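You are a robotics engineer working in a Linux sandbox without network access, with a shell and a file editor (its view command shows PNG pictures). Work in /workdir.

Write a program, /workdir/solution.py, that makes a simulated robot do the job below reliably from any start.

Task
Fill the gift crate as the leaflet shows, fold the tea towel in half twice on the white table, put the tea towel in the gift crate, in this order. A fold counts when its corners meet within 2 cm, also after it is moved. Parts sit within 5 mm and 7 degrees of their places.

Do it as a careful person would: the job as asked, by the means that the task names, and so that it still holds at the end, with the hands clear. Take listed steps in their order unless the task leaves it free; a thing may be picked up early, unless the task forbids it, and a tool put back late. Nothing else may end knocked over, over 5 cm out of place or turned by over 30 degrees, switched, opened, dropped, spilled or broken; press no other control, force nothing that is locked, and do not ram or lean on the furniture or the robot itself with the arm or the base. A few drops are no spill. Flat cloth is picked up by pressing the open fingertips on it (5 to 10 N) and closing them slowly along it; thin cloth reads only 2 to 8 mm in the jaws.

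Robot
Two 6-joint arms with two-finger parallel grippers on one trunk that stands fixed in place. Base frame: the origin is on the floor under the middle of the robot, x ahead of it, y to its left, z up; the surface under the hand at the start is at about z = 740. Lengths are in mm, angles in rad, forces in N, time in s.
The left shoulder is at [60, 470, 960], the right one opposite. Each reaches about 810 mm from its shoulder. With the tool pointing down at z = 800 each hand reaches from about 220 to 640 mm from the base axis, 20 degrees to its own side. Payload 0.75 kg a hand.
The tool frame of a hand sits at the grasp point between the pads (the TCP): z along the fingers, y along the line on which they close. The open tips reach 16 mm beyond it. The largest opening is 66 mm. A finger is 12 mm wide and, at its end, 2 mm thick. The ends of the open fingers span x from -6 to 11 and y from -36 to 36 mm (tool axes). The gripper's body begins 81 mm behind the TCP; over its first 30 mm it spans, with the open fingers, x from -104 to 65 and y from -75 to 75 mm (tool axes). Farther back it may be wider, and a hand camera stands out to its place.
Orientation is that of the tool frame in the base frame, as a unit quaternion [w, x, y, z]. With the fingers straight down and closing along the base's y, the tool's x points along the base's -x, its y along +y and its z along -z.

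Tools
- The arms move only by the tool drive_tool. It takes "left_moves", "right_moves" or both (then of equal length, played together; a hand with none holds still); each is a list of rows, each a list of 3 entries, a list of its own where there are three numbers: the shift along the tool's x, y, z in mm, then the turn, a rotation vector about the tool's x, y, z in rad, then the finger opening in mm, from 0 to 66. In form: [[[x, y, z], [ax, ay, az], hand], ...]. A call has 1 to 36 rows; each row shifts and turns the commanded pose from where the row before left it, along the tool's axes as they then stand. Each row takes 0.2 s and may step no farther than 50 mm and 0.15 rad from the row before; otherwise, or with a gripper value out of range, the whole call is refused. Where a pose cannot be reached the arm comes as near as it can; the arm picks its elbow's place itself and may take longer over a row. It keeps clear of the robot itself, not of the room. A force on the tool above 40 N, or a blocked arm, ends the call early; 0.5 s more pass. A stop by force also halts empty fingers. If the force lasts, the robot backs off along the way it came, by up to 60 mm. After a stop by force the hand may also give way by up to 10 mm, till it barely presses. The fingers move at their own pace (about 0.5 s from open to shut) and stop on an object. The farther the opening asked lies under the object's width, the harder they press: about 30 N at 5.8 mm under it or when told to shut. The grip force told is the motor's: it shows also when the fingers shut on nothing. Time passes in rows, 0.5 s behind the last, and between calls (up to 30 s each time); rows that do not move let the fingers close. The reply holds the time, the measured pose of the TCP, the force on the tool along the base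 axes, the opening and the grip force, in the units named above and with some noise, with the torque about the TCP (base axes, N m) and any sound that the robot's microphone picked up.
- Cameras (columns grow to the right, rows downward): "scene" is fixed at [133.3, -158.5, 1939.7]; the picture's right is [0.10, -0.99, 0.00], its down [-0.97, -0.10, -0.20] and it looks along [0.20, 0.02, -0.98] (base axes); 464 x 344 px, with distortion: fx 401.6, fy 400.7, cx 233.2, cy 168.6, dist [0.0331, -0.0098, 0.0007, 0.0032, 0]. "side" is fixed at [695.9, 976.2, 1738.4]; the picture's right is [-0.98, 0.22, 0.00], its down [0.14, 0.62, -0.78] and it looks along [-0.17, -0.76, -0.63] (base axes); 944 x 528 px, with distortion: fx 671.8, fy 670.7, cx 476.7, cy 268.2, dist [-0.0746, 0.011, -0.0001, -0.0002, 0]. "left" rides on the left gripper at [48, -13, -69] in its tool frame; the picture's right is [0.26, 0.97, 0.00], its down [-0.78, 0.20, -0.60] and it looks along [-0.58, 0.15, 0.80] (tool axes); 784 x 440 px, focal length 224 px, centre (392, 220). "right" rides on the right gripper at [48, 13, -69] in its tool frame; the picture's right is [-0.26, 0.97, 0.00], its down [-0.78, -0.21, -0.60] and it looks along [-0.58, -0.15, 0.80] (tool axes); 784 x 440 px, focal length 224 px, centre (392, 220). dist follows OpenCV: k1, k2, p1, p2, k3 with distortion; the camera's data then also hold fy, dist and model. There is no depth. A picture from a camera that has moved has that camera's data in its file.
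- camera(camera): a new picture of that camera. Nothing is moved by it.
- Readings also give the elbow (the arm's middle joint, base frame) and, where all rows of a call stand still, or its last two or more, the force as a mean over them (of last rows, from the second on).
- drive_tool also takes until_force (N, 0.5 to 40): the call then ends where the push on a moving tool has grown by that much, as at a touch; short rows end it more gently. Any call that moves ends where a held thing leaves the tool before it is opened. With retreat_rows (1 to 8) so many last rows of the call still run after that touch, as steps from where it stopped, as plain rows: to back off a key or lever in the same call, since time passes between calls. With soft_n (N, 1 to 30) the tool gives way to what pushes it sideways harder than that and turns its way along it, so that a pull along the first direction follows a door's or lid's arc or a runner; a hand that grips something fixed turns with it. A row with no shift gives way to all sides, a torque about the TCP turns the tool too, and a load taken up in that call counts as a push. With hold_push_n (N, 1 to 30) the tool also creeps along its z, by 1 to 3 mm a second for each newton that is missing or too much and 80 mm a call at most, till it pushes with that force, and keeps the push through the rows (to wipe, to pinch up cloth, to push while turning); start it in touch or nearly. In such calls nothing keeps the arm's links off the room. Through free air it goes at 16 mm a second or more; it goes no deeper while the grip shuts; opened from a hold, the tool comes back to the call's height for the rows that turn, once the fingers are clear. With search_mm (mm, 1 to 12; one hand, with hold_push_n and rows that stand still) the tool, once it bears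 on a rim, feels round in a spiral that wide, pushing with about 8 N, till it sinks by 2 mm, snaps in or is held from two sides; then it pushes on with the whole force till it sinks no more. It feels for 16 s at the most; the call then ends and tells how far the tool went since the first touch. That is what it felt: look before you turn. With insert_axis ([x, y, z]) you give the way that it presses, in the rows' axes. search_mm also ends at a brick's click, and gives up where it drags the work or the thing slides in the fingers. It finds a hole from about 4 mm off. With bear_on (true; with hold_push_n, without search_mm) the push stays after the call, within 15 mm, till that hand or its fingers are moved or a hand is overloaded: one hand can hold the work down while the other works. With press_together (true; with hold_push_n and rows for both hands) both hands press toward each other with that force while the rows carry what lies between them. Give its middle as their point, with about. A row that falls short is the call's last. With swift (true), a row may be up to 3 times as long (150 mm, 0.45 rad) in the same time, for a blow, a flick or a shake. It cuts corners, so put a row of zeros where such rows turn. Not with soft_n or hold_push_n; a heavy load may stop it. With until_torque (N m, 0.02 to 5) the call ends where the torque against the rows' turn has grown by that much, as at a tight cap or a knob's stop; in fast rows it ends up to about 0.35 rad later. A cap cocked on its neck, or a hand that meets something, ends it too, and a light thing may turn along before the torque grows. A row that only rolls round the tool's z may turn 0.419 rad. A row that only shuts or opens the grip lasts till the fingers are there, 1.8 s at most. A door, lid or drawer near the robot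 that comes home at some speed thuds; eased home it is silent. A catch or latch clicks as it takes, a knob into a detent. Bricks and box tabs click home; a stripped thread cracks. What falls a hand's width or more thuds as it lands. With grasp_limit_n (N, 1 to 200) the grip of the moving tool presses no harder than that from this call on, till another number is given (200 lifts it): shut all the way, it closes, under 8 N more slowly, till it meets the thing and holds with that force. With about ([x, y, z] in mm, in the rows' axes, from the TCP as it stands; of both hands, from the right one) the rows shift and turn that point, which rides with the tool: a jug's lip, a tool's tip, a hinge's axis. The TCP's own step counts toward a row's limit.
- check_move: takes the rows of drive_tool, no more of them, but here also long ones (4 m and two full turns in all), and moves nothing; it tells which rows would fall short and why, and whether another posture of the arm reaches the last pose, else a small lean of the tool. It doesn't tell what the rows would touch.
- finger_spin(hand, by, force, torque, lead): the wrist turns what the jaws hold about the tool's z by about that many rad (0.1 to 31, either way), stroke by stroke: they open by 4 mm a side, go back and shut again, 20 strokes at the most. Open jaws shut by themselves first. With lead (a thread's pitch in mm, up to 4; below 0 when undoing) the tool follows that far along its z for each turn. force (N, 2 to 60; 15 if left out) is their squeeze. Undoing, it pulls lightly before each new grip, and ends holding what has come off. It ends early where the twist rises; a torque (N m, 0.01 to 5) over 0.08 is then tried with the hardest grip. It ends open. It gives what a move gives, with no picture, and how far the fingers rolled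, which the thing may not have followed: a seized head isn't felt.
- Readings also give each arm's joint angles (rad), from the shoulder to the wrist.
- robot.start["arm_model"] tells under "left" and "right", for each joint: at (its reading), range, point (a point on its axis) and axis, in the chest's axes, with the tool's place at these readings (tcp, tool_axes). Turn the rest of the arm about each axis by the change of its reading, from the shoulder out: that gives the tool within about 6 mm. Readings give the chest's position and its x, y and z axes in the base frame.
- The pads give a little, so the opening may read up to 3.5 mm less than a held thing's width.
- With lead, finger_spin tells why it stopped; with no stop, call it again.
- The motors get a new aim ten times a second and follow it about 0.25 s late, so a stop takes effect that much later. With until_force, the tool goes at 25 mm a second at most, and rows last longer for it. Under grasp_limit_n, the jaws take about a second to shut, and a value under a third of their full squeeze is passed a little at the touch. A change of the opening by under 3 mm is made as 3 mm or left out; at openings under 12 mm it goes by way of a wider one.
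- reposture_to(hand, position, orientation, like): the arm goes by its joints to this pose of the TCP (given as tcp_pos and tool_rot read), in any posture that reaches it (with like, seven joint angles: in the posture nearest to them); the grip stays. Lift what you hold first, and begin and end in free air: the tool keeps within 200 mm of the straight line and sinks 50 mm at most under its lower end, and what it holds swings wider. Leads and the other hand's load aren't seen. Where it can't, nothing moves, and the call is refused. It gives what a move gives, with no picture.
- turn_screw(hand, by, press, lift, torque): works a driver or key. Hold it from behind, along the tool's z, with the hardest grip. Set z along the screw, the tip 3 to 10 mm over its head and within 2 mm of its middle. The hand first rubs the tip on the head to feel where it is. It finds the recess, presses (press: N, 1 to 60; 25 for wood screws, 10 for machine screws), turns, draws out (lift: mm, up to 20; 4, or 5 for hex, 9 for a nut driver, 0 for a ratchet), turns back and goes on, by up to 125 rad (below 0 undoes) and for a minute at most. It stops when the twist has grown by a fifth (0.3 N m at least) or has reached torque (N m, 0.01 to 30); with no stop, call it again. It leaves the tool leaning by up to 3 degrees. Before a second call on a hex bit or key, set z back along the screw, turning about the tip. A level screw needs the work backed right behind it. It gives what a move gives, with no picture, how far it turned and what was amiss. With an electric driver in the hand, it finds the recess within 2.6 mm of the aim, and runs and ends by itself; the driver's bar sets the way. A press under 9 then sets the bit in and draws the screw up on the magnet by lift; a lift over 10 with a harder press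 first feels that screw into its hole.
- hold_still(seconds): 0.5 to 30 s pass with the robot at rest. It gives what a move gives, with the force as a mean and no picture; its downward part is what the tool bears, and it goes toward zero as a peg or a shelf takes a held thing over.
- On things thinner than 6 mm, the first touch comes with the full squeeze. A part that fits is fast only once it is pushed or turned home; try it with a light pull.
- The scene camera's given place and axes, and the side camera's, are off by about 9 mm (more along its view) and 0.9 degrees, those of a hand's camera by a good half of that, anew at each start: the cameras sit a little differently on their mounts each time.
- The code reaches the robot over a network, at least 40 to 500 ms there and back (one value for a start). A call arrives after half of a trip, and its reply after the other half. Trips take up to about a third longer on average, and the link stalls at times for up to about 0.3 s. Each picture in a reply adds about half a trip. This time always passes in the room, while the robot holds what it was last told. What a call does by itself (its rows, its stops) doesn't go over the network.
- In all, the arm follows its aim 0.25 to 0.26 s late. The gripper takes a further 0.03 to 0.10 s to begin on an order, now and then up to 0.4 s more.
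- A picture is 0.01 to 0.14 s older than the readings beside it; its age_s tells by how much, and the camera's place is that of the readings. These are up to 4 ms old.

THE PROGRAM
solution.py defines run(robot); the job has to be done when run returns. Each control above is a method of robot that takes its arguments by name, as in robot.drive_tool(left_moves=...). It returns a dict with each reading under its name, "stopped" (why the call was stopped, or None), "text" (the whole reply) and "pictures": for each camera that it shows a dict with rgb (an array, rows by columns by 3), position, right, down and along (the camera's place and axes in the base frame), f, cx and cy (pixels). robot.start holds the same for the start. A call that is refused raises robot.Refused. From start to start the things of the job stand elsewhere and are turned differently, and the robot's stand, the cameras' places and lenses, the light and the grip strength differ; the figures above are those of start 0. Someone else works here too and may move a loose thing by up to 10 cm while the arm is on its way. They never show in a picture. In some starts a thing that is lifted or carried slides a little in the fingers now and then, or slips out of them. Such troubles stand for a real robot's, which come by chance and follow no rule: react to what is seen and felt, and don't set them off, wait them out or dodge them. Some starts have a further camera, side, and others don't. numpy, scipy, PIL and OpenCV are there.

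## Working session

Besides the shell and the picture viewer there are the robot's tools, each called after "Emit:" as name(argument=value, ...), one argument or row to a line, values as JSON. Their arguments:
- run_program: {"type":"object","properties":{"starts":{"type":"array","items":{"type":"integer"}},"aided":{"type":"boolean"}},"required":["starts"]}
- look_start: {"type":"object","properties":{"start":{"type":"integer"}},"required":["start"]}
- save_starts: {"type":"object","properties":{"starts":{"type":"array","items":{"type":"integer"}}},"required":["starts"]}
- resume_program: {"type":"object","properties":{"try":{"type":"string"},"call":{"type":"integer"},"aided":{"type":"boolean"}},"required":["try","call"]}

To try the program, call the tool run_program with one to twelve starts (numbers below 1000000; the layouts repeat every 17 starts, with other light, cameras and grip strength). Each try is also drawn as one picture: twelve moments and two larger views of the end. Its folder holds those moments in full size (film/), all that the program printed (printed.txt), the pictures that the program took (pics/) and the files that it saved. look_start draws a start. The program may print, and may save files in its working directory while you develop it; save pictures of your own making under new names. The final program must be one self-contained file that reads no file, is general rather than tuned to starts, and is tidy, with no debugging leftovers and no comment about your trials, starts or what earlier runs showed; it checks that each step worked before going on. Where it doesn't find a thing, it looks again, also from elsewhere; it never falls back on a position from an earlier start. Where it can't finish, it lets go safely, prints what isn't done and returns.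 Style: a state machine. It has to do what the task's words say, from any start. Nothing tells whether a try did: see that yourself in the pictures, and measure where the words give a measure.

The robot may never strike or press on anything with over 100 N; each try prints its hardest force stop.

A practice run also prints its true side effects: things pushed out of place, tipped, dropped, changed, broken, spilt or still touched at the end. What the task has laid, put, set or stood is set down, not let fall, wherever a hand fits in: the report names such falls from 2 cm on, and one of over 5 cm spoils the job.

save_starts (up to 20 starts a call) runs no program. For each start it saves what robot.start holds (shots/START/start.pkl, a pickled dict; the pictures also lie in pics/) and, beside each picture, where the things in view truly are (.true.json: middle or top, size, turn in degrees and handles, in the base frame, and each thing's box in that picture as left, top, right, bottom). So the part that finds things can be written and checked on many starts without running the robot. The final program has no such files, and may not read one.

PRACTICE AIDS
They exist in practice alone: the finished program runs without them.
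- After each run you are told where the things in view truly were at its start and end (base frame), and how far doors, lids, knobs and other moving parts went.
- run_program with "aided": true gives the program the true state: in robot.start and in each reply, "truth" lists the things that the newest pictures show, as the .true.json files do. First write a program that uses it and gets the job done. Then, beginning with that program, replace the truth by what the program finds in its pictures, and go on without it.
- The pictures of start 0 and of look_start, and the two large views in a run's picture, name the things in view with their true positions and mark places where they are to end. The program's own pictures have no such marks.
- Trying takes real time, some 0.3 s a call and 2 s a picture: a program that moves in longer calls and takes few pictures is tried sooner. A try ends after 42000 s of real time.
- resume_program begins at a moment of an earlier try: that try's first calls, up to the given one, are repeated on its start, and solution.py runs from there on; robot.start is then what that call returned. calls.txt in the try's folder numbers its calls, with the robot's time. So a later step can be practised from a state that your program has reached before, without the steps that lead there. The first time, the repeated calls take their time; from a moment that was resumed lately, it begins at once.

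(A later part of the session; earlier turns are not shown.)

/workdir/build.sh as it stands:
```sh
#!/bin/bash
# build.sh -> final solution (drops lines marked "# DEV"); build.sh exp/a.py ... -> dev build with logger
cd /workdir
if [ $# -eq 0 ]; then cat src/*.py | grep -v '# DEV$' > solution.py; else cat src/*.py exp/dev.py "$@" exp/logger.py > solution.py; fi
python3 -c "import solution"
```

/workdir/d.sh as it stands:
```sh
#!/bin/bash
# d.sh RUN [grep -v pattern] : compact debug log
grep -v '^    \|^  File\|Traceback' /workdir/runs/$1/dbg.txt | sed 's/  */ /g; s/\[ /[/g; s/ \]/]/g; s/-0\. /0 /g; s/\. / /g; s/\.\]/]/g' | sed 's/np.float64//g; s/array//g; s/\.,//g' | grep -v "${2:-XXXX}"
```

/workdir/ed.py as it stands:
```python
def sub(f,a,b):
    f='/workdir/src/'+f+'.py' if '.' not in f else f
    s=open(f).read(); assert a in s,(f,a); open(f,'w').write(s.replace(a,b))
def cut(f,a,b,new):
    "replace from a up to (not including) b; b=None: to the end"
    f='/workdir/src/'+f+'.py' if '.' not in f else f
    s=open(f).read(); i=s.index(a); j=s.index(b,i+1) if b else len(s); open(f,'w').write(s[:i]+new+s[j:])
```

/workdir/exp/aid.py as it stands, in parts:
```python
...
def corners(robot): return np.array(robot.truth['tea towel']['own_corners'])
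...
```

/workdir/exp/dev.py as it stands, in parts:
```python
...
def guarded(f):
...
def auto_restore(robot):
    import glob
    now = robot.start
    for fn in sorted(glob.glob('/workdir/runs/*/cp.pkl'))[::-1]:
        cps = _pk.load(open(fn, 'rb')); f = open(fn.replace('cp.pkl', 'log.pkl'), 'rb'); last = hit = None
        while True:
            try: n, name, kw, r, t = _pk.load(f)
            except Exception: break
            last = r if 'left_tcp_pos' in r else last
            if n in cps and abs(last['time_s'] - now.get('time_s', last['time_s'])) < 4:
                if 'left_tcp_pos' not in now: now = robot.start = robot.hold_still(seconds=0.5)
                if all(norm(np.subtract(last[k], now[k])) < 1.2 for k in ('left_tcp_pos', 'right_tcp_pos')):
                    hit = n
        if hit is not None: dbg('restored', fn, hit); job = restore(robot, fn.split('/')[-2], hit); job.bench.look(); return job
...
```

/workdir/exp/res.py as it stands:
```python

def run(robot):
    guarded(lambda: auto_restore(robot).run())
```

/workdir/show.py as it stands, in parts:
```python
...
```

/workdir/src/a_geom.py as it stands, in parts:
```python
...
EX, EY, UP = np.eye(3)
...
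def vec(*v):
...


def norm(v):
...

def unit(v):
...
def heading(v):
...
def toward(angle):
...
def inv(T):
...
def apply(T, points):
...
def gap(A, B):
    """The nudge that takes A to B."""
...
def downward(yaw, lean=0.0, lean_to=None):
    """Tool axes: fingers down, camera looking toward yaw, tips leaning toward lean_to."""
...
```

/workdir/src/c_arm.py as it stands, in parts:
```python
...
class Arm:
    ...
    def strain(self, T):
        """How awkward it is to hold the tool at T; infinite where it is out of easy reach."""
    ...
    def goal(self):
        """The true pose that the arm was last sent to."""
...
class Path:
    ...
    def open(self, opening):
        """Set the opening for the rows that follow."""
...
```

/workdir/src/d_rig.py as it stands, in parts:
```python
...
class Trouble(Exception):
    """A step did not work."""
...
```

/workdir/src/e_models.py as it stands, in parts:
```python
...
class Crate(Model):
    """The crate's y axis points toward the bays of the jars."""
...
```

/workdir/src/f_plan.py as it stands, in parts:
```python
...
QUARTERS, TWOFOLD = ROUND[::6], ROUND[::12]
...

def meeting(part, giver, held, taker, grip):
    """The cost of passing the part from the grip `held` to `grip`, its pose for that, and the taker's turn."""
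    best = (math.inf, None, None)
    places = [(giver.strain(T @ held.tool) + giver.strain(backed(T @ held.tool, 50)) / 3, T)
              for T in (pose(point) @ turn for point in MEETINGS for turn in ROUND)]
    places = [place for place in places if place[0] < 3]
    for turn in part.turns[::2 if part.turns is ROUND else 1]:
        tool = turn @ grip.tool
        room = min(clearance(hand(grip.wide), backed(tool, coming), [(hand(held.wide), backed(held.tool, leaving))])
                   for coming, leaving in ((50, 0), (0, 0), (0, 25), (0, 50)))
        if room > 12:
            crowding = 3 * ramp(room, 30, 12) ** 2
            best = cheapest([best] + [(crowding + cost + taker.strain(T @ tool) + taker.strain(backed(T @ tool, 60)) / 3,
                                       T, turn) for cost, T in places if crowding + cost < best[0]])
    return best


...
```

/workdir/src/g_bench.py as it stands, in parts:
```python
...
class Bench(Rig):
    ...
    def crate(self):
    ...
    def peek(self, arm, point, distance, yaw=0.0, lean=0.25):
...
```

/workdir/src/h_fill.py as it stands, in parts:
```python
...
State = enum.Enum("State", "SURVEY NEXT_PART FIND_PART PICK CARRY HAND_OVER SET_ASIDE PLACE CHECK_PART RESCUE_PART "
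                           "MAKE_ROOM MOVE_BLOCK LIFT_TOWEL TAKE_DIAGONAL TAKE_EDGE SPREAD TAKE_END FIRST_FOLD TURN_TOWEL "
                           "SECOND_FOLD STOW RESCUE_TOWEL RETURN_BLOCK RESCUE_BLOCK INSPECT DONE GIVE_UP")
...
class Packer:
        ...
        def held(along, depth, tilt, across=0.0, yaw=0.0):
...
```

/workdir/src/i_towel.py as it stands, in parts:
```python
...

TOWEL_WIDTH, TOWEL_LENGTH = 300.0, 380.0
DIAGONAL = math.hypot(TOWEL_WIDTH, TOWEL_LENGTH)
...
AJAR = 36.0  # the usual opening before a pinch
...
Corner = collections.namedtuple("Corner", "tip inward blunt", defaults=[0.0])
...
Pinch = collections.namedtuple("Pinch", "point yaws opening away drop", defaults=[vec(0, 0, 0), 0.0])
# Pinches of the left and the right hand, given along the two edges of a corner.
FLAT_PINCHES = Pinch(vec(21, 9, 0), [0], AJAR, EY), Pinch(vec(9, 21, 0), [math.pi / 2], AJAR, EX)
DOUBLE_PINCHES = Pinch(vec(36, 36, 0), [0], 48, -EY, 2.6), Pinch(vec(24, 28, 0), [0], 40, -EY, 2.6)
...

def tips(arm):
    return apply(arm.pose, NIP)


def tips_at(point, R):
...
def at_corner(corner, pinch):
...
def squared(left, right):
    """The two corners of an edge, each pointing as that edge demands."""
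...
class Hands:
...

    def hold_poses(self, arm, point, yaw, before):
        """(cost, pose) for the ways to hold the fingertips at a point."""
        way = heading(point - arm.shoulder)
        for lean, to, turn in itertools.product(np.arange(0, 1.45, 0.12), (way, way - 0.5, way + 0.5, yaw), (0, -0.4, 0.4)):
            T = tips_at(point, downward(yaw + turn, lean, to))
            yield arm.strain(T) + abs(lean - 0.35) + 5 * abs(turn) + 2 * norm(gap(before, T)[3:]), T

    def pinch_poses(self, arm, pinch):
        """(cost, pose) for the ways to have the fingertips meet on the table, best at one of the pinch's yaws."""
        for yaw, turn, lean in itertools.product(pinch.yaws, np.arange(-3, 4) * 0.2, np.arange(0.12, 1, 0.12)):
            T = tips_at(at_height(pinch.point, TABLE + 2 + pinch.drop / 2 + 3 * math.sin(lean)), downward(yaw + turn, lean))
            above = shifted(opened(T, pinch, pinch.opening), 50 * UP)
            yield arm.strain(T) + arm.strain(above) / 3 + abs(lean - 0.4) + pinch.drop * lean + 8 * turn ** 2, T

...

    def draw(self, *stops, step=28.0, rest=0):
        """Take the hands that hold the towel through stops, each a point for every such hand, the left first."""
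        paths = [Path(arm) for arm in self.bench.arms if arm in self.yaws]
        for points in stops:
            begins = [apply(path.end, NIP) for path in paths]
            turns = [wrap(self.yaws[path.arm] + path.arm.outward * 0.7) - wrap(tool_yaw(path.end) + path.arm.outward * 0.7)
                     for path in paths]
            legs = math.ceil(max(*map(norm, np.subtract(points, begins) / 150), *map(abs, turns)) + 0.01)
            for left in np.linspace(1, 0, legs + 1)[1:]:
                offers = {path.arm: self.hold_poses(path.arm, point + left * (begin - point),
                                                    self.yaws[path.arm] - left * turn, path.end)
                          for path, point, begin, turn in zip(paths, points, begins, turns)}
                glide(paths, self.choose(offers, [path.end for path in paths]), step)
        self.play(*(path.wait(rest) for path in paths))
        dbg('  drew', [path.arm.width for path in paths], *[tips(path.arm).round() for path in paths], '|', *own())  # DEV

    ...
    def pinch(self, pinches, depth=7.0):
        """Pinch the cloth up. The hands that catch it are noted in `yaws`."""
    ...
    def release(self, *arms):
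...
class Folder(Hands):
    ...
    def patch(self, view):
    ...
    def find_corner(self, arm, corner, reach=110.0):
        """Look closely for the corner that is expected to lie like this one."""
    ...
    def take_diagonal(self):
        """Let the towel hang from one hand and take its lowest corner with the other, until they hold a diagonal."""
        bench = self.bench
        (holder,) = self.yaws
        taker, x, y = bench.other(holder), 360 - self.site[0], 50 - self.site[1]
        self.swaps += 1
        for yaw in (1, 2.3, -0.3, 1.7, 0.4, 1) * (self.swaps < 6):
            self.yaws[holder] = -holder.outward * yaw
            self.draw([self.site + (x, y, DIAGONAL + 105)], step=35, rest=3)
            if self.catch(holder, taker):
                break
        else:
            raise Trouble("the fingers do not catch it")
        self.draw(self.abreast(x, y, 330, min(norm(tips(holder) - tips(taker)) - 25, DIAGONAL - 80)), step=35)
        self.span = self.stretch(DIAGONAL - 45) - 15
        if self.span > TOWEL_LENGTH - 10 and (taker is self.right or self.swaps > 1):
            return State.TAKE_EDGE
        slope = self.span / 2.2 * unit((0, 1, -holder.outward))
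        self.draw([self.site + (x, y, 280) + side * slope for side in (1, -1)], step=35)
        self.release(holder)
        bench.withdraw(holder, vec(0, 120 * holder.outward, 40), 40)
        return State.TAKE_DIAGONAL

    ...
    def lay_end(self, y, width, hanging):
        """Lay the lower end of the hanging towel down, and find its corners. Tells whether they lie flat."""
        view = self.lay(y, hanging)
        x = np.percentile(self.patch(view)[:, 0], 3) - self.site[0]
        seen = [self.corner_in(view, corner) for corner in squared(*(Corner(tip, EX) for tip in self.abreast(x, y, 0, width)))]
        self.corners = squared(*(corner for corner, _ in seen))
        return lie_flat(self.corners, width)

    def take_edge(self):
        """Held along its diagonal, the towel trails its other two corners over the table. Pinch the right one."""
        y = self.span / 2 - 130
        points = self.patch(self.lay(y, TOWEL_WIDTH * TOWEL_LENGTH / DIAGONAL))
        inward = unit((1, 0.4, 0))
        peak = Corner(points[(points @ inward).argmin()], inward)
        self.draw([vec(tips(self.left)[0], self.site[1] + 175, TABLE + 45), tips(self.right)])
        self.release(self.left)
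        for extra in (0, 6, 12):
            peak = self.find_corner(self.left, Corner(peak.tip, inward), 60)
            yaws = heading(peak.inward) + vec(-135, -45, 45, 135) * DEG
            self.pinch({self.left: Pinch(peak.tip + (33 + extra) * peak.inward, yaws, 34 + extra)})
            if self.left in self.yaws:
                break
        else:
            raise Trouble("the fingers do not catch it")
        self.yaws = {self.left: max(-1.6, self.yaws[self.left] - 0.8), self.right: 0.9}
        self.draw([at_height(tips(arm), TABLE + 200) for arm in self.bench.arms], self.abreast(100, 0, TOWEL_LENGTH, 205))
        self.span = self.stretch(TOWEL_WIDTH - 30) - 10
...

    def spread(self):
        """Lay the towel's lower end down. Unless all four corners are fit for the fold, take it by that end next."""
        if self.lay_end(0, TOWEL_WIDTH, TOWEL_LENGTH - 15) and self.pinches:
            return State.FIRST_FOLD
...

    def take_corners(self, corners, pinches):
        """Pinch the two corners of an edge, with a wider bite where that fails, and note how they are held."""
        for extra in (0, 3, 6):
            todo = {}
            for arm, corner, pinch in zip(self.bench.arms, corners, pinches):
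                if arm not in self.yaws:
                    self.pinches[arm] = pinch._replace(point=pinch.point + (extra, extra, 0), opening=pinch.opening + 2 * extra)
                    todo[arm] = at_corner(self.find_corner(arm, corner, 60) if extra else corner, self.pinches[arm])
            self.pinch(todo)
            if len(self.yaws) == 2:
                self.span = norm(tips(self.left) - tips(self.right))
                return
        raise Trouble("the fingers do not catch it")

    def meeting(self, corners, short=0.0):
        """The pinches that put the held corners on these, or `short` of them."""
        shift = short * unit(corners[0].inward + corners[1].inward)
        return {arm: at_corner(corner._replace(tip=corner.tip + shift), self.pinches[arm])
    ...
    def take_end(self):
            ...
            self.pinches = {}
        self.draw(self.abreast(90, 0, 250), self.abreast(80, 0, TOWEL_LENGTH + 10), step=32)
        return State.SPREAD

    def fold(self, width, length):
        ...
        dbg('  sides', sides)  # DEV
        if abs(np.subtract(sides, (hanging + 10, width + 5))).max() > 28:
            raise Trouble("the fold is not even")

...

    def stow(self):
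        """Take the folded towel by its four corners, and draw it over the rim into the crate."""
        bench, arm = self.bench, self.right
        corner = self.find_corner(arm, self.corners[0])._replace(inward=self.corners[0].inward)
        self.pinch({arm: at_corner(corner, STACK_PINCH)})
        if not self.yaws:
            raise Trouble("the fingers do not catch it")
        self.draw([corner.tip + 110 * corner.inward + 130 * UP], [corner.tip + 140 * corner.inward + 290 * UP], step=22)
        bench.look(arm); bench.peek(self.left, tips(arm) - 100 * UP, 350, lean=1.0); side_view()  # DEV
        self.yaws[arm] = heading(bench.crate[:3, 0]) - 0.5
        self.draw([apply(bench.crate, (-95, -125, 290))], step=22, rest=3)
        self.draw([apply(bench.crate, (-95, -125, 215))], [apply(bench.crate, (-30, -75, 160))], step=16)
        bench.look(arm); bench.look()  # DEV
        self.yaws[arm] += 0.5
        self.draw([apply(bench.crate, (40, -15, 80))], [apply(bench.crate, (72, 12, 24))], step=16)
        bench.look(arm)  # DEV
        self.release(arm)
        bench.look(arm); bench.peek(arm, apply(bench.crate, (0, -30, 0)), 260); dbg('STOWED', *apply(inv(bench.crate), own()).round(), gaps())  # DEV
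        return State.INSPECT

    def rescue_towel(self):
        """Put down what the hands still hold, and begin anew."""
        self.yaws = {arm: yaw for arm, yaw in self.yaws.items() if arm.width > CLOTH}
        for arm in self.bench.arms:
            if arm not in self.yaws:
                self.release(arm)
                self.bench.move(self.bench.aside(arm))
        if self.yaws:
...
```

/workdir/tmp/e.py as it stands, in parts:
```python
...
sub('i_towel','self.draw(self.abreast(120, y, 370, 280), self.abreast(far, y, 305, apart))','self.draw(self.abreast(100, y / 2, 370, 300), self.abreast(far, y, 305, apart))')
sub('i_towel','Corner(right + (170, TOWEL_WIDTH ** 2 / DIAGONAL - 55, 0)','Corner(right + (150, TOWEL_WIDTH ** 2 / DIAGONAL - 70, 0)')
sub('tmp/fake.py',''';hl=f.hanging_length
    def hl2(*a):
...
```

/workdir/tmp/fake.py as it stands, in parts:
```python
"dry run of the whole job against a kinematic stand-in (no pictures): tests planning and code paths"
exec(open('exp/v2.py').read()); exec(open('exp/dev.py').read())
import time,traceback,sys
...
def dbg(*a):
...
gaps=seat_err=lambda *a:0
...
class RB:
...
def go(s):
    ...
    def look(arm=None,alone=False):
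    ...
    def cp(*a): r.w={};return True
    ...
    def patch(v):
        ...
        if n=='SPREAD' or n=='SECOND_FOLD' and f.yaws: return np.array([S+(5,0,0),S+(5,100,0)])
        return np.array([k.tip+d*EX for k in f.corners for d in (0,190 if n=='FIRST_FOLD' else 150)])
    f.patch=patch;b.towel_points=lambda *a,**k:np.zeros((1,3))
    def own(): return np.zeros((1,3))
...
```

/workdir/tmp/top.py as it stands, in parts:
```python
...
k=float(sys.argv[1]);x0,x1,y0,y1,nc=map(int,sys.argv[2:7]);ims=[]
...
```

View /workdir/tmp/a.png

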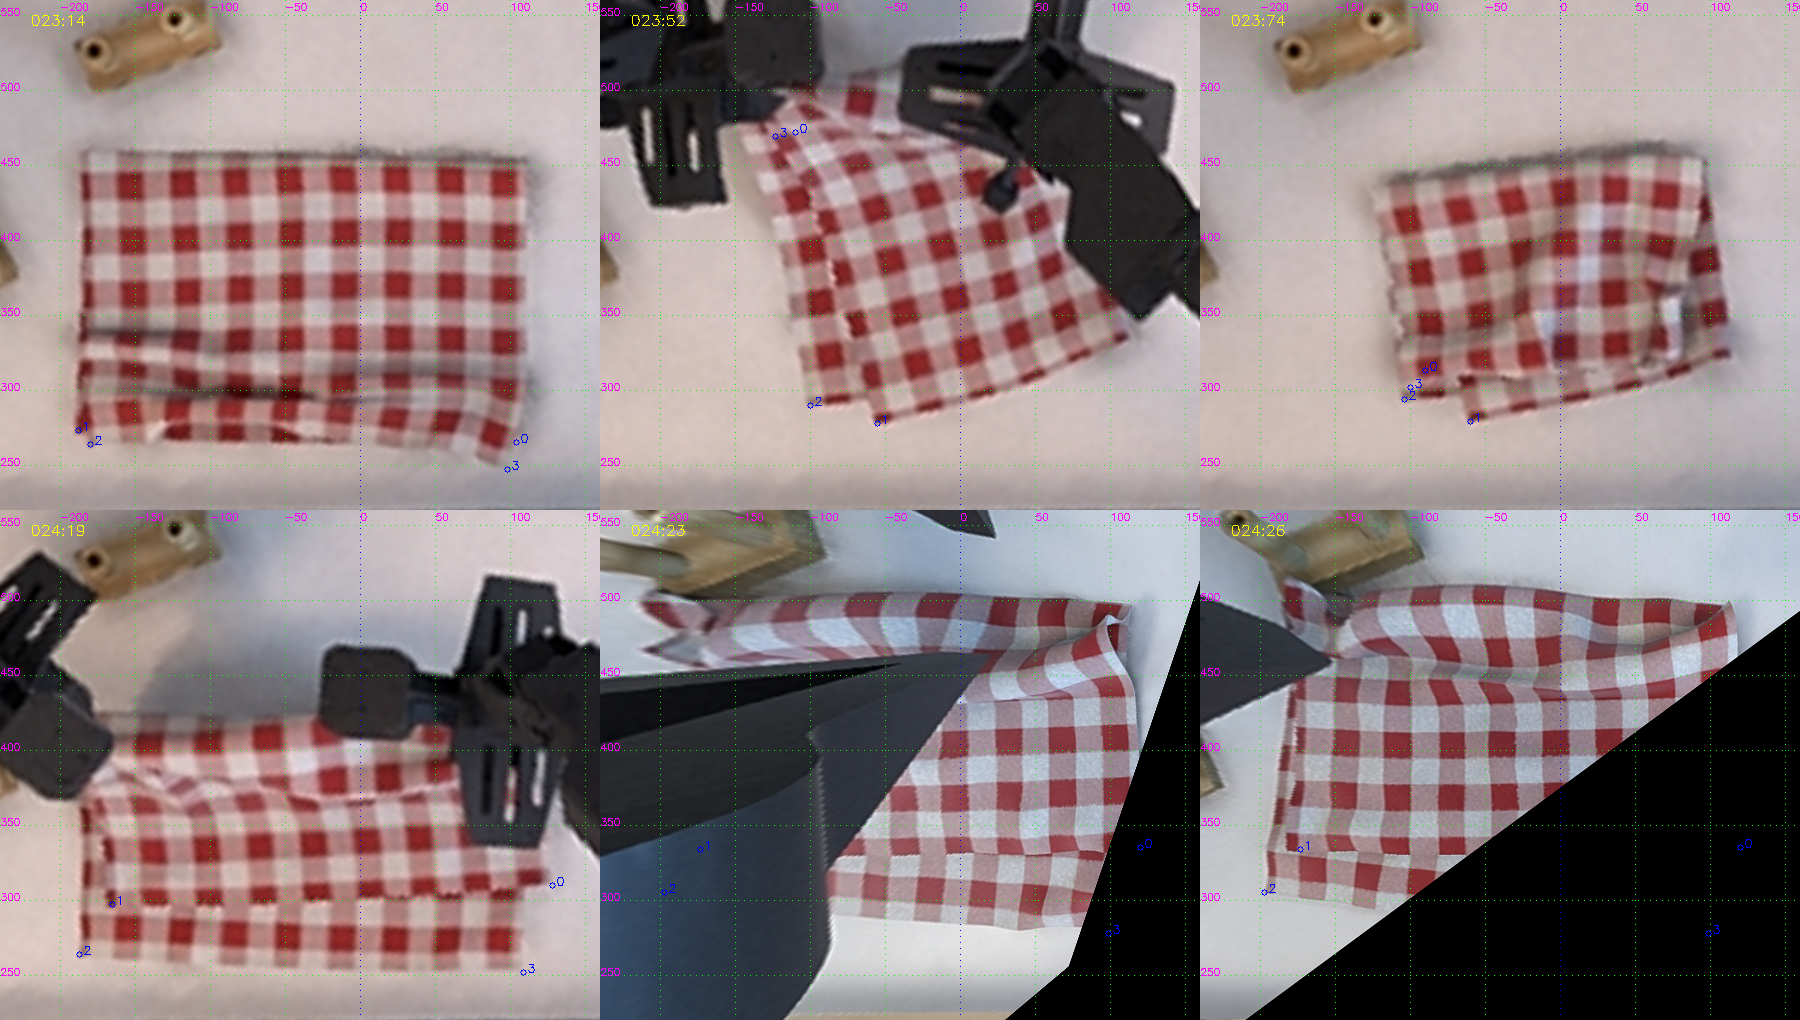

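```bash
cd /workdir; cp src/i_towel.py tmp/i_towel_023.py; python3 - <<'E'
from ed import *
f='i_towel'
sub(f,'300.0, 380.0','300.0, 400.0')
cut(f,'FLAT_PINCHES =','\n\ndef tips(','''FLAT_PINCHES = Pinch(vec(21, 45, 0), [0], AJAR, -EY), Pinch(vec(45, 21, 0), [math.pi / 2], AJAR, -EX)
DOUBLE_PINCHES = Pinch(vec(28, 30, 0), [0], 41, -EY, 2.6), Pinch(vec(26, 26, 0), [0], 38, -EY, 2.6)
''')
sub(f,'DIAGONAL + 105','DIAGONAL + 95');sub(f,'DIAGONAL - 80','DIAGONAL - 95');sub(f,'DIAGONAL - 45','DIAGONAL - 55')
sub(f,'self.span > TOWEL_LENGTH - 10','self.span > TOWEL_LENGTH - 30');sub(f,'TOWEL_LENGTH, 205','TOWEL_LENGTH - 10, 205')
sub(f,'TOWEL_LENGTH - 15','TOWEL_LENGTH - 35');sub(f,'TOWEL_LENGTH + 10','TOWEL_LENGTH')
cut(f,'    def hold_poses','    def pinch_poses','''    def hold_poses(self, arm, point, yaw, before, steady=None):
        """(cost, pose) for the ways to hold the fingertips at a point, if need be with a `steady` lean."""
        way = heading(point - arm.shoulder)
        for lean, to, turn in itertools.product(np.arange(0, 1.45, 0.12), (way, way - 0.5, way + 0.5, yaw), (0, -0.4, 0.4)):
            T = tips_at(point, downward(yaw + turn, lean, to))
            tilt = abs(lean - 0.35) if steady is None else 8 * norm(T[:3, 2] - downward(yaw, steady)[:, 2])
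            yield arm.strain(T) + tilt + 5 * abs(turn) + 2 * norm(gap(before, T)[3:]), T

''')
sub(f,'step=28.0, rest=0):','step=28.0, rest=0, steady=None):')
sub(f,'left * turn, path.end)','left * turn, path.end, steady)')
sub(f,'''        self.corners = squared(*(corner for corner, _ in seen))
''','''        (left, left_clear), (right, right_clear) = seen
        if left_clear and not right_clear:
            right = Corner(left.tip + width * toward(heading(left.inward) - math.pi / 4), EX)
        elif right_clear and not left_clear:
            left = Corner(right.tip + width * toward(heading(right.inward) + math.pi / 4), EX)
        self.corners = squared(left, right)
''')
sub(f,'(hanging + 10, width + 5))).max() > 28','(hanging + 5, width + 5))).max() > 28')
cut(f,'    def stow(self)','    def rescue_towel','''    def stow(self):
        """Take the folded towel by the middle of its spine, and draw it over the rim into the crate."""
        bench, arm = self.bench, self.right
        away = unit(self.corners[0].inward + self.corners[1].inward)
        middle = (self.corners[0].tip + self.corners[1].tip) / 2 + TOWEL_WIDTH / 4 * away
        for bite in (27, 32, 37):
            points = self.patch(bench.peek(arm, middle + 40 * away, 230, lean=0.1)) - middle
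            depth = np.percentile(points[abs(points @ np.cross(UP, away)) < 20] @ away, 99.5)
            self.pinch({arm: Pinch(middle + (depth - bite) * away, [heading(away) + math.pi / 2], bite + 12, away, 4.5)})
            if self.yaws:
                break
        else:
            raise Trouble("the fingers do not catch it")
        carry = functools.partial(self.draw, step=18, steady=math.acos(-arm.goal[2, 2]))
        carry([middle + 110 * UP], [middle + 250 * UP])
        bench.peek(self.left, tips(arm) - 80 * UP, 330, lean=1.0)  # DEV
        self.yaws[arm] += heading(bench.crate[:3, 1]) - heading(away)
        carry([apply(bench.crate, (0, -165, 250))], rest=3)
        carry(*([apply(bench.crate, (0, y, z))] for y, z in ((-165, 140), (-100, 115))), step=14)
        bench.look(arm)  # DEV
        carry(*([apply(bench.crate, (0, y, z))] for y, z in ((-20, 70), (28, 45), (26, 26))), step=14)
        bench.look(arm)  # DEV
        self.release(arm)
        bench.peek(arm, apply(bench.crate, (0, -30, 0)), 260); dbg('STOWED', *apply(inv(bench.crate), own()).round(), gaps())  # DEV
        return State.INSPECT

''')
sub('tmp/fake.py',"        return np.array([k.tip","        if n=='STOW': return np.array([(f.corners[0].tip+f.corners[1].tip)/2+d*EX for d in (0,150)])\n        return np.array([k.tip")
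sub('tmp/fake.py','(0,190 if','(0,200 if')
E
./build.sh exp/res.py; (timeout 500 python3 tmp/fake.py -t 0 3 6 7 & timeout 500 python3 tmp/fake.py -t 1 5 11 15; wait) 2>&1 | grep -v 'site\|block to\|The crate'
```

```text
1 DONE sim 226 cpu 13
    [('stow', 533), ('draw', 149), ('choose', 123)]
   TROUBLE STOW the hands cannot get there
    [('stow', 533), ('draw', 149), ('choose', 123)]
   TROUBLE STOW the hands cannot get there
Stopped, because in step STOW the hands cannot get there. Not done: the towel is not folded and in the crate.
0 STOW sim 491 cpu 26
    [('stow', 533), ('draw', 149), ('choose', 123)]
   TROUBLE STOW the hands cannot get there
    [('stow', 533), ('draw', 149), ('choose', 123)]
   TROUBLE STOW the hands cannot get there
Stopped, because in step STOW the hands cannot get there. Not done: the towel is not folded and in the crate.
5 STOW sim 476 cpu 27
    [('stow', 533), ('draw', 149), ('choose', 123)]
   TROUBLE STOW the hands cannot get there
    [('stow', 533), ('draw', 149), ('choose', 123)]
   TROUBLE STOW the hands cannot get there
Stopped, because in step STOW the hands cannot get there. Not done: the towel is not folded and in the crate.
3 STOW sim 457 cpu 26
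6 DONE sim 227 cpu 13
    [('stow', 533), ('draw', 149), ('choose', 123)]
   TROUBLE STOW the hands cannot get there
    [('stow', 533), ('draw', 149), ('choose', 123)]
   TROUBLE STOW the hands cannot get there
Stopped, because in step STOW the hands cannot get there. Not done: the towel is not folded and in the crate.
11 STOW sim 470 cpu 27
7 DONE sim 272 cpu 13
15 DONE sim 275 cpu 12
```

Emit:
resume_program(
  try="022_start102",
  call=339,
  aided=true,
)

```text
start 102: the program ran to its end; ended at 839 s after 110 calls; force stops 0; side effects: none; picture: runs/025_start102/film.png
truly, at the start (base frame, mm): gift crate middle [435.0, -477.0, 760.0], turned 89.0 degrees; crate divider middle [405.0, 265.0, 767.0], turned -156.0 degrees; rhubarb sauce jar middle [480.0, -222.0, 768.0], turned 139.0 degrees; chia jam jar middle [489.0, -75.0, 768.0], turned 174.0 degrees; maple syrup jar middle [676.0, -356.0, 768.0], turned -68.0 degrees; chutney jar middle [568.0, -186.0, 768.0], turned 53.0 degrees; jam spoon middle [516.0, 164.0, 804.0], turned -68.0 degrees; syrup dipper middle [537.0, 112.0, 800.0], turned -68.0 degrees; tea towel middle [377.0, 31.0, 761.0], its own corners [[489.0, 39.0, 741.0], [388.0, 41.0, 741.0], [265.0, -34.0, 741.0], [336.0, 56.0, 791.0]], 18% lying open; white table top [530.0, -100.0, 740.0], turned 90.0 degrees; gift crate top [465.0, -477.0, 746.0], turned -91.0 degrees; slotted block middle [405.0, 265.0, 749.0], turned -66.0 degrees
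truly, at the end (base frame, mm): gift crate middle [434.0, -483.0, 760.0], turned 90.0 degrees; crate divider middle [366.0, -484.0, 767.0], turned 90.0 degrees; rhubarb sauce jar middle [334.0, -550.0, 774.0], turned 112.0 degrees; chia jam jar middle [333.0, -496.0, 774.0], turned -5.0 degrees; maple syrup jar middle [335.0, -441.0, 774.0], turned 143.0 degrees; chutney jar middle [335.0, -385.0, 774.0], turned -21.0 degrees; jam spoon middle [347.0, -590.0, 798.0], turned 90.0 degrees; syrup dipper middle [318.0, -590.0, 795.0], turned -138.0 degrees; tea towel middle [322.0, -18.0, 761.0], its own corners [[371.0, -76.0, 754.0], [365.0, -30.0, 755.0], [355.0, -38.0, 745.0], [378.0, -80.0, 742.0]], 16% lying open; white table top [530.0, -100.0, 740.0], turned 90.0 degrees; gift crate top [464.0, -483.0, 746.0], turned -90.0 degrees
truly, parts that move: light switch rocker turns from -7 (shut) to 7 (open) degrees: 7 at the start, 7 to 7 on the way, 7 at the end
began 04:09:38
Stopped, because in step TAKE_DIAGONAL it does not hang from the hand. Not done: the towel is not folded and in the crate.
ended 04:33:24 real 1426 cpu 12 sim 839.1
```

```bash
cd /workdir; ./d.sh 025_start102 ' off \|route' | cut -c1-200; python3 show.py 025_start102 4 0.6 4-76
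```

```text
[0 624s] restored /workdir/runs/023_start102/cp.pkl 1
[1 624s] == FIRST_FOLD
[2 629s] drew [2.0, 1.4] [357 157 800] [356 -65 803] | [252 -100 741] [272 192 746] [345 175 782] [344 -80 783]
[2 629s] aim ('left', ([295 166 742]), -93, 7) ('right', ([281 -81 742]), 87, 7)
[4 631s] corner left True [273 190] -48 0 true [-1 2 6]
[5 631s] corner right True [256 -102] 43 2 true [-4 2 1]
[5 631s] aim ('left', ([278 166 742]), -93, 7) ('right', ([263 -81 742]), 87, 7)
[8 637s] pressed (37.8, ([-2 -5 2]), 12) (33.6, ([-4 3 1]), 6) [265 -99 741] [268 190 745] [263 183 743] [245 -91 743]
[12 640s] FOLDED [262 -101 741] [266 191 744] [261 184 743] [244 -97 741] [18, 8, 292, 281, 285, 288]
[14 644s] sides [204.0, 303.0]
[14 644s] == TURN_TOWEL
[16 647s] corner right True [248 -95] 27 7 true [-4 -2 1]
[18 649s] corner right True [455 -108] 134 4 true [-193 7 1]
[18 649s] aim ('left', ([278 -67 744]), -26, 21) ('right', ([431 -81 745]), 98, 28)
[23 662s] pressed (2.8, ([0 -2 1]), 3) (4.4, ([3 -1 -1]), 4) [275 -72 741] [263 183 744] [257 175 742] [263 -69 756]
[26 663s] lifted [2.8, 2.0] [275 -68 768] [265 185 744] [259 177 742] [263 -65 783]
[27 668s] drew [2.8, 2.0] [274 17 1068] [427 1 1071] | [273 15 1064] [322 30 806] [294 27 818] [260 21 1078]
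[28 669s] drew [2.8, 2.0] [289 51 1070] [416 -33 1073] | [286 50 1066] [329 39 808] [301 52 821] [279 60 1082]
[29 671s] drew [2.8, 2.0] [316 77 1069] [387 -59 1071] | [313 77 1065] [335 46 807] [317 69 821] [308 87 1081]
[30 673s] drew [2.8, 2.0] [351 88 1069] [350 -69 1070] | [349 87 1064] [351 60 806] [345 86 820] [346 98 1081]
[33 673s] == SECOND_FOLD
[34 676s] drew [2.8, 2.0] [256 98 1060] [256 -57 1062] | [254 98 1055] [243 73 796] [227 95 812] [252 109 1072]
[35 678s] drew [2.8, 2.0] [179 97 1054] [180 -57 1056] | [177 98 1050] [185 78 789] [175 106 803] [176 110 1066]
[36 680s] drew [2.8, 2.0] [180 97 969] [180 -56 971] | [178 98 965] [180 76 704] [172 103 719] [177 109 981]
[37 685s] drew [2.8, 2.0] [476 98 854] [474 -54 855] | [474 97 851] [282 54 741] [297 91 745] [473 108 867]
[38 685s] laid 216.0 107.6 -32.0
[38 685s] corner None True [301 88] -47 23 true [-4 3 5]
[38 685s] corner None False [331 -95] 76 4 true [-49 149 1]
[39 689s] drew [2.8, 2.0] [256 98 1060] [256 -57 1061] | [254 98 1055] [239 72 795] [219 93 814] [255 110 1072]
[40 692s] drew [2.8, 2.0] [180 98 1055] [180 -56 1057] | [178 98 1051] [184 77 789] [175 107 803] [180 110 1068]
[41 694s] drew [2.8, 2.0] [180 96 971] [179 -55 972] | [177 97 966] [178 78 705] [167 105 720] [180 109 983]
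[42 698s] drew [2.8, 2.0] [475 97 854] [476 -56 855] | [473 95 850] [285 53 741] [300 90 744] [472 107 867]
[43 698s] laid 216.0 107.6 -35.0
[43 698s] corner None True [303 86] -45 22 true [-3 4 4]
[43 698s] corner None False [333 -93] 75 3 true [-48 146 1]
[44 701s] drew [2.8, 2.0] [395 62 801] [396 -84 801] | [393 62 798] [292 56 741] [310 92 744] [393 73 815]
[44 701s] aim ('left', ([351 57 745]), -102, 28) ('right', ([346 -83 744]), -12, 7)
[46 704s] corner left False [312 92] -71 2 true [-2 0 4]
[47 704s] corner right False [330 -132] 63 2 true [22 185 26]
[47 704s] aim ('left', ([333 57 745]), -102, 28) ('right', ([328 -83 744]), -12, 7)
[50 710s] pressed (43.8, ([4 0 2]), 2) (44.4, ([1 2 1]), -1) [327 58 743] [293 63 741] [313 99 743] [306 68 751]
[54 713s] FOLDED [323 60 745] [291 63 741] [310 99 743] [303 71 745] [22, 40, 32, 28, 41, 14]
[56 716s] sides [160.2118682861328, 222.8592071533203]
[56 716s] == STOW
[58 720s] aim ('right', ([433 -12 745]), 78, 21)
[62 728s] pressed (3.4, ([1 0 0]), 1) [329 64 744] [298 67 741] [321 102 743] [316 81 744]
[64 729s] lifted [3.4] [328 65 744] [297 69 741] [320 103 743] [314 82 744]
[65 733s] drew [3.2] [379 -12 995] | [392 23 847] [386 14 834] [415 45 839] [397 33 841]
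[69 747s] drew [3.2] [608 -480 993] | [601 -488 836] [606 -475 825] [570 -506 822] [605 -497 827]
[70 751s] drew [3.2] [543 -479 857] | [586 -512 751] [577 -482 741] [557 -501 762] [582 -511 741]
[71 751s] TROUBLE STOW the hands cannot get there
[74 751s] == RESCUE_TOWEL
[78 768s] drew [3.2] [301 6 793] | [364 16 741] [355 39 741] [343 -17 741] [368 24 741]
[79 770s] == LIFT_TOWEL
[83 776s] aim ('left', ([267 62 743]), 0, 14)
[87 790s] pressed (8.0, ([2 -3 3]), 14) [366 14 743] [353 42 741] [344 -17 741] [367 24 741]
[88 792s] STOP stopped in row 4 (left hand): the held thing left the tool; the commanded pose is now the measured one
[90 793s] lifted [0.0] [365 15 743] [354 42 741] [344 -17 741] [367 24 741]
[92 795s] aim ('left', ([287 76 743]), 0, 21)
[96 810s] pressed (8.4, ([3 -6 3]), 16) [368 15 743] [354 43 741] [344 -19 741] [369 24 741]
[98 812s] lifted [4.0] [370 18 742] [353 47 741] [347 -15 741] [370 27 741]
[99 814s] drew [4.0] [319 42 959] | [399 73 875] [385 87 887] [403 62 851] [403 77 872]
[99 814s] == TAKE_DIAGONAL
[100 818s] drew [4.0] [356 56 1343] | [429 48 1305] [416 64 1312] [437 36 1281] [436 49 1303]
[102 821s] TROUBLE TAKE_DIAGONAL it does not hang from the hand
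[108 834s] drew [4.0] [299 -5 794] | [371 -55 741] [368 -25 746] [346 -42 741] [376 -60 747]
```

View /workdir/tmp/a.png

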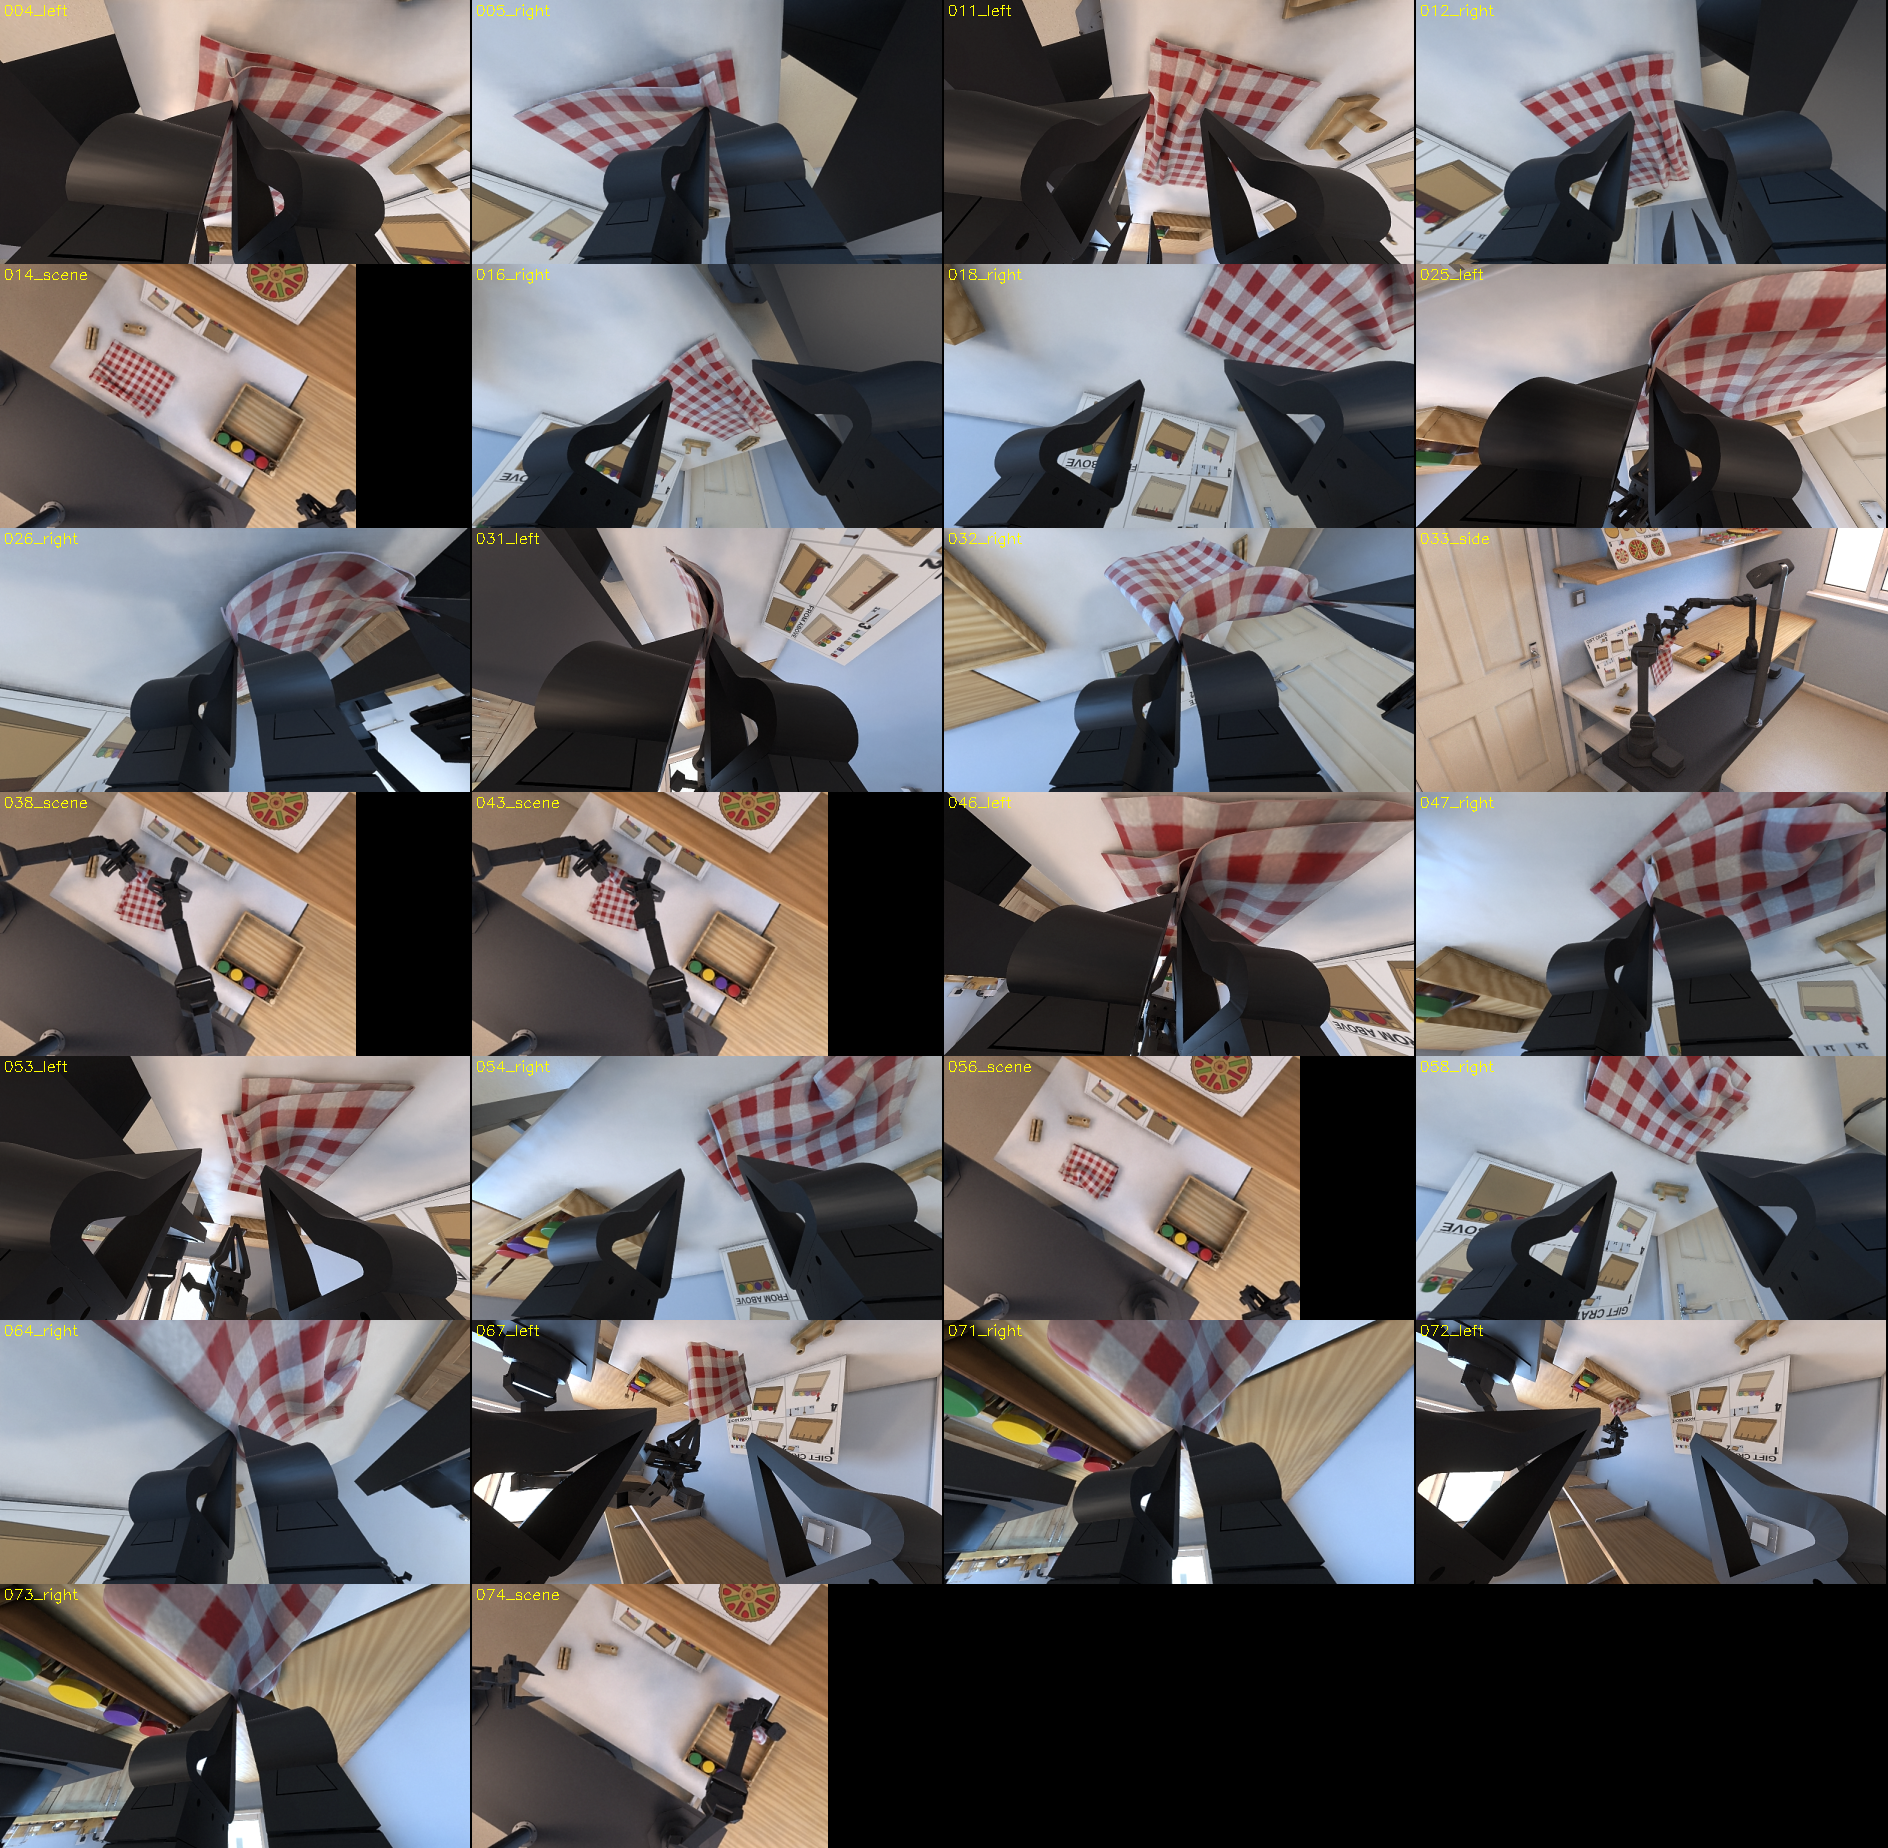

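```bash
cd /workdir; python3 - <<'E'
from ed import *
f='i_towel'
sub('exp/dev.py',"sorted(glob.glob('/workdir/runs/*/cp.pkl'))[::-1]","sorted(glob.glob('/workdir/runs/0[2-9]*/cp.pkl'))")
sub(f,'Pinch(vec(26, 26, 0), [0], 38, -EY, 2.6)','Pinch(vec(30, 28, 0), [-math.pi / 2], 41, -EX, 2.6)')
cut(f,'    def take_corners','    def meeting','''    def take_corners(self, corners, pinches):
        """Pinch the two corners of an edge, with a wider bite where that fails, and note how they are held."""
        for extra in (0, 3, 6):
            todo = {}
            for arm, corner, pinch in zip(self.bench.arms, corners, pinches):
                if arm not in self.yaws:
                    self.pinches[arm] = pinch._replace(point=pinch.point + extra * (vec(1, 1, 0) - pinch.away), opening=pinch.opening + extra)
                    todo[arm] = at_corner(self.find_corner(arm, corner, 60) if extra else corner, self.pinches[arm])
            self.pinch(todo)
            for arm in todo.keys() & self.yaws.keys():
                self.pinches[arm] = self.pinches[arm]._replace(yaws=self.pinches[arm].yaws + (self.yaws[arm] - todo[arm].yaws))
            if len(self.yaws) == 2:
                self.span = norm(tips(self.left) - tips(self.right))
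                return
        raise Trouble("the fingers do not catch it")

''')
cut(f,'    def stow(self)','    def rescue_towel','''    def stow(self):
        """Take the folded towel by its closed side, and draw it flat over the rim into the crate."""
        bench, arm = self.bench, self.right
        away = unit(self.corners[1].tip - self.corners[0].tip)
        side = self.corners[1].tip + TOWEL_WIDTH / 4 * np.cross(UP, away)
        for bite in (30, 35, 40):
            points = self.patch(bench.peek(arm, side, 220, lean=0.1)) - side
            side = side + np.percentile(points[abs(points @ np.cross(UP, away)) < 20] @ away, 99.5) * away
            self.pinch({arm: Pinch(side - bite * away, [heading(away) + math.pi / 2], bite + 12, away, 4.5)})
            if self.yaws:
                break
        else:
            raise Trouble("the fingers do not catch it")
        middle = apply(bench.crate, (0, (Crate.SLOT - 3 - Crate.INNER) / 2, 0))
        turn = max(range(4), key=lambda k: (bench.crate @ QUARTERS[k])[:3, 0] @ (middle - side))
        ahead, half = (bench.crate @ QUARTERS[turn])[:3, 0], (Crate.INNER, (Crate.INNER + Crate.SLOT - 3) / 2)[turn % 2]
        rim, top = (half + 70, 63) if turn == 3 else (half + 8, Crate.RIM)
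        drag = functools.partial(self.draw, step=14, steady=math.acos(-arm.goal[2, 2]))
        self.yaws[arm] += heading(ahead) - heading(away)
        drag([middle - (rim + 25) * ahead + (top + 32) * UP])
        bench.peek(self.left, tips(arm) - 50 * UP, 380, lean=0.9)  # DEV
        drag([middle - (half - 40) * ahead + (top + 32) * UP], [middle + (half - 25) * ahead + 68 * UP])
        bench.look(); bench.look(arm)  # DEV
        drag([middle + (half - 48) * ahead + 28 * UP])
        bench.look(arm); more(self, drag, middle, ahead, half)  # DEV
        self.release(arm)
        bench.peek(arm, apply(bench.crate, (0, -30, 0)), 260); dbg('STOWED', *apply(inv(bench.crate), own()).round(), gaps())  # DEV
        return State.INSPECT

''')
open('exp/dev.py','a').write('''def more(*a): pass
''')
open('exp/res1.py','w').write('''
def more(f, drag, middle, ahead, half):
    b = f.bench; b.look(); dbg('LOW', *apply(inv(b.crate), own()).round(), gaps())
    drag([middle + 120 * UP], [middle - 60 * ahead + 290 * UP], [middle - (half + 45) * ahead + 290 * UP], rest=3, step=20)
    b.peek(f.left, tips(f.right) - 90 * UP, 380, lean=0.9)
    drag(*([middle + a * ahead + z * UP] for a, z in ((-half - 45, 190), (-half + 40, 130), (half - 25, 68), (half - 48, 28))))
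    b.look(f.right)
def run(robot):
    Folder.rescue_towel = lambda self: State.DONE
    guarded(lambda: auto_restore(robot).run())
''')
sub('tmp/fake.py',"np.array([(f.corners[0].tip+f.corners[1].tip)/2+d*EX for d in (0,150)])","np.array([k.tip+75*EX for k in f.corners])")
E
./build.sh exp/res1.py; (timeout 500 python3 tmp/fake.py -t 0 3 6 7 & timeout 500 python3 tmp/fake.py -t 1 5 11 15; wait) 2>&1 | grep -v 'site\|block to\|The crate'; python3 tmp/fake.py -t -v 0 | sed -n '/FIRST_FOLD/,$p' | grep 'aim\|==' | sed 's/array//g'
```

```text
0 DONE sim 259 cpu 15
1 DONE sim 220 cpu 16
3 DONE sim 221 cpu 15
    [('turn_towel', 498), ('take_corners', 451), ('pinch', 183)]
   TROUBLE TURN_TOWEL the hands cannot get there
    [('turn_towel', 498), ('take_corners', 451), ('pinch', 183)]
   TROUBLE TURN_TOWEL the hands cannot get there
Stopped, because in step TURN_TOWEL the hands cannot get there. Not done: the towel is not folded and in the crate.
5 TURN_TOWEL sim 305 cpu 20
6 DONE sim 223 cpu 16
11 DONE sim 220 cpu 15
   HIT STOW -9 None
   HIT STOW -6 None
7 DONE sim 262 cpu 16
    [('turn_towel', 498), ('take_corners', 451), ('pinch', 183)]
   TROUBLE TURN_TOWEL the hands cannot get there
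    [('turn_towel', 498), ('take_corners', 451), ('pinch', 183)]
   TROUBLE TURN_TOWEL the hands cannot get there
Stopped, because in step TURN_TOWEL the hands cannot get there. Not done: the towel is not folded and in the crate.
15 TURN_TOWEL sim 311 cpu 20
   == FIRST_FOLD
     aim ('left', ([328., 229., 742.]), -90, 7) ('right', ([328., -29., 743.]), 90, 14)
     aim ('left', ([310., 229., 742.]), -90, 7) ('right', ([310., -29., 743.]), 90, 14)
   == TURN_TOWEL
     aim ('left', ([293., -20., 744.]), 0, 21) ('right', ([437., -20., 744.]), 0, 7)
   == SECOND_FOLD
     aim ('left', ([313., 114., 745.]), -101, 28) ('right', ([313., -24., 744.]), -90, 7)
     aim ('left', ([295., 114., 745.]), -101, 28) ('right', ([295., -24., 744.]), -90, 7)
   == STOW
     aim ('right', ([340., -21., 745.]), 0, 7)
   == INSPECT
   == RETURN_BLOCK
```

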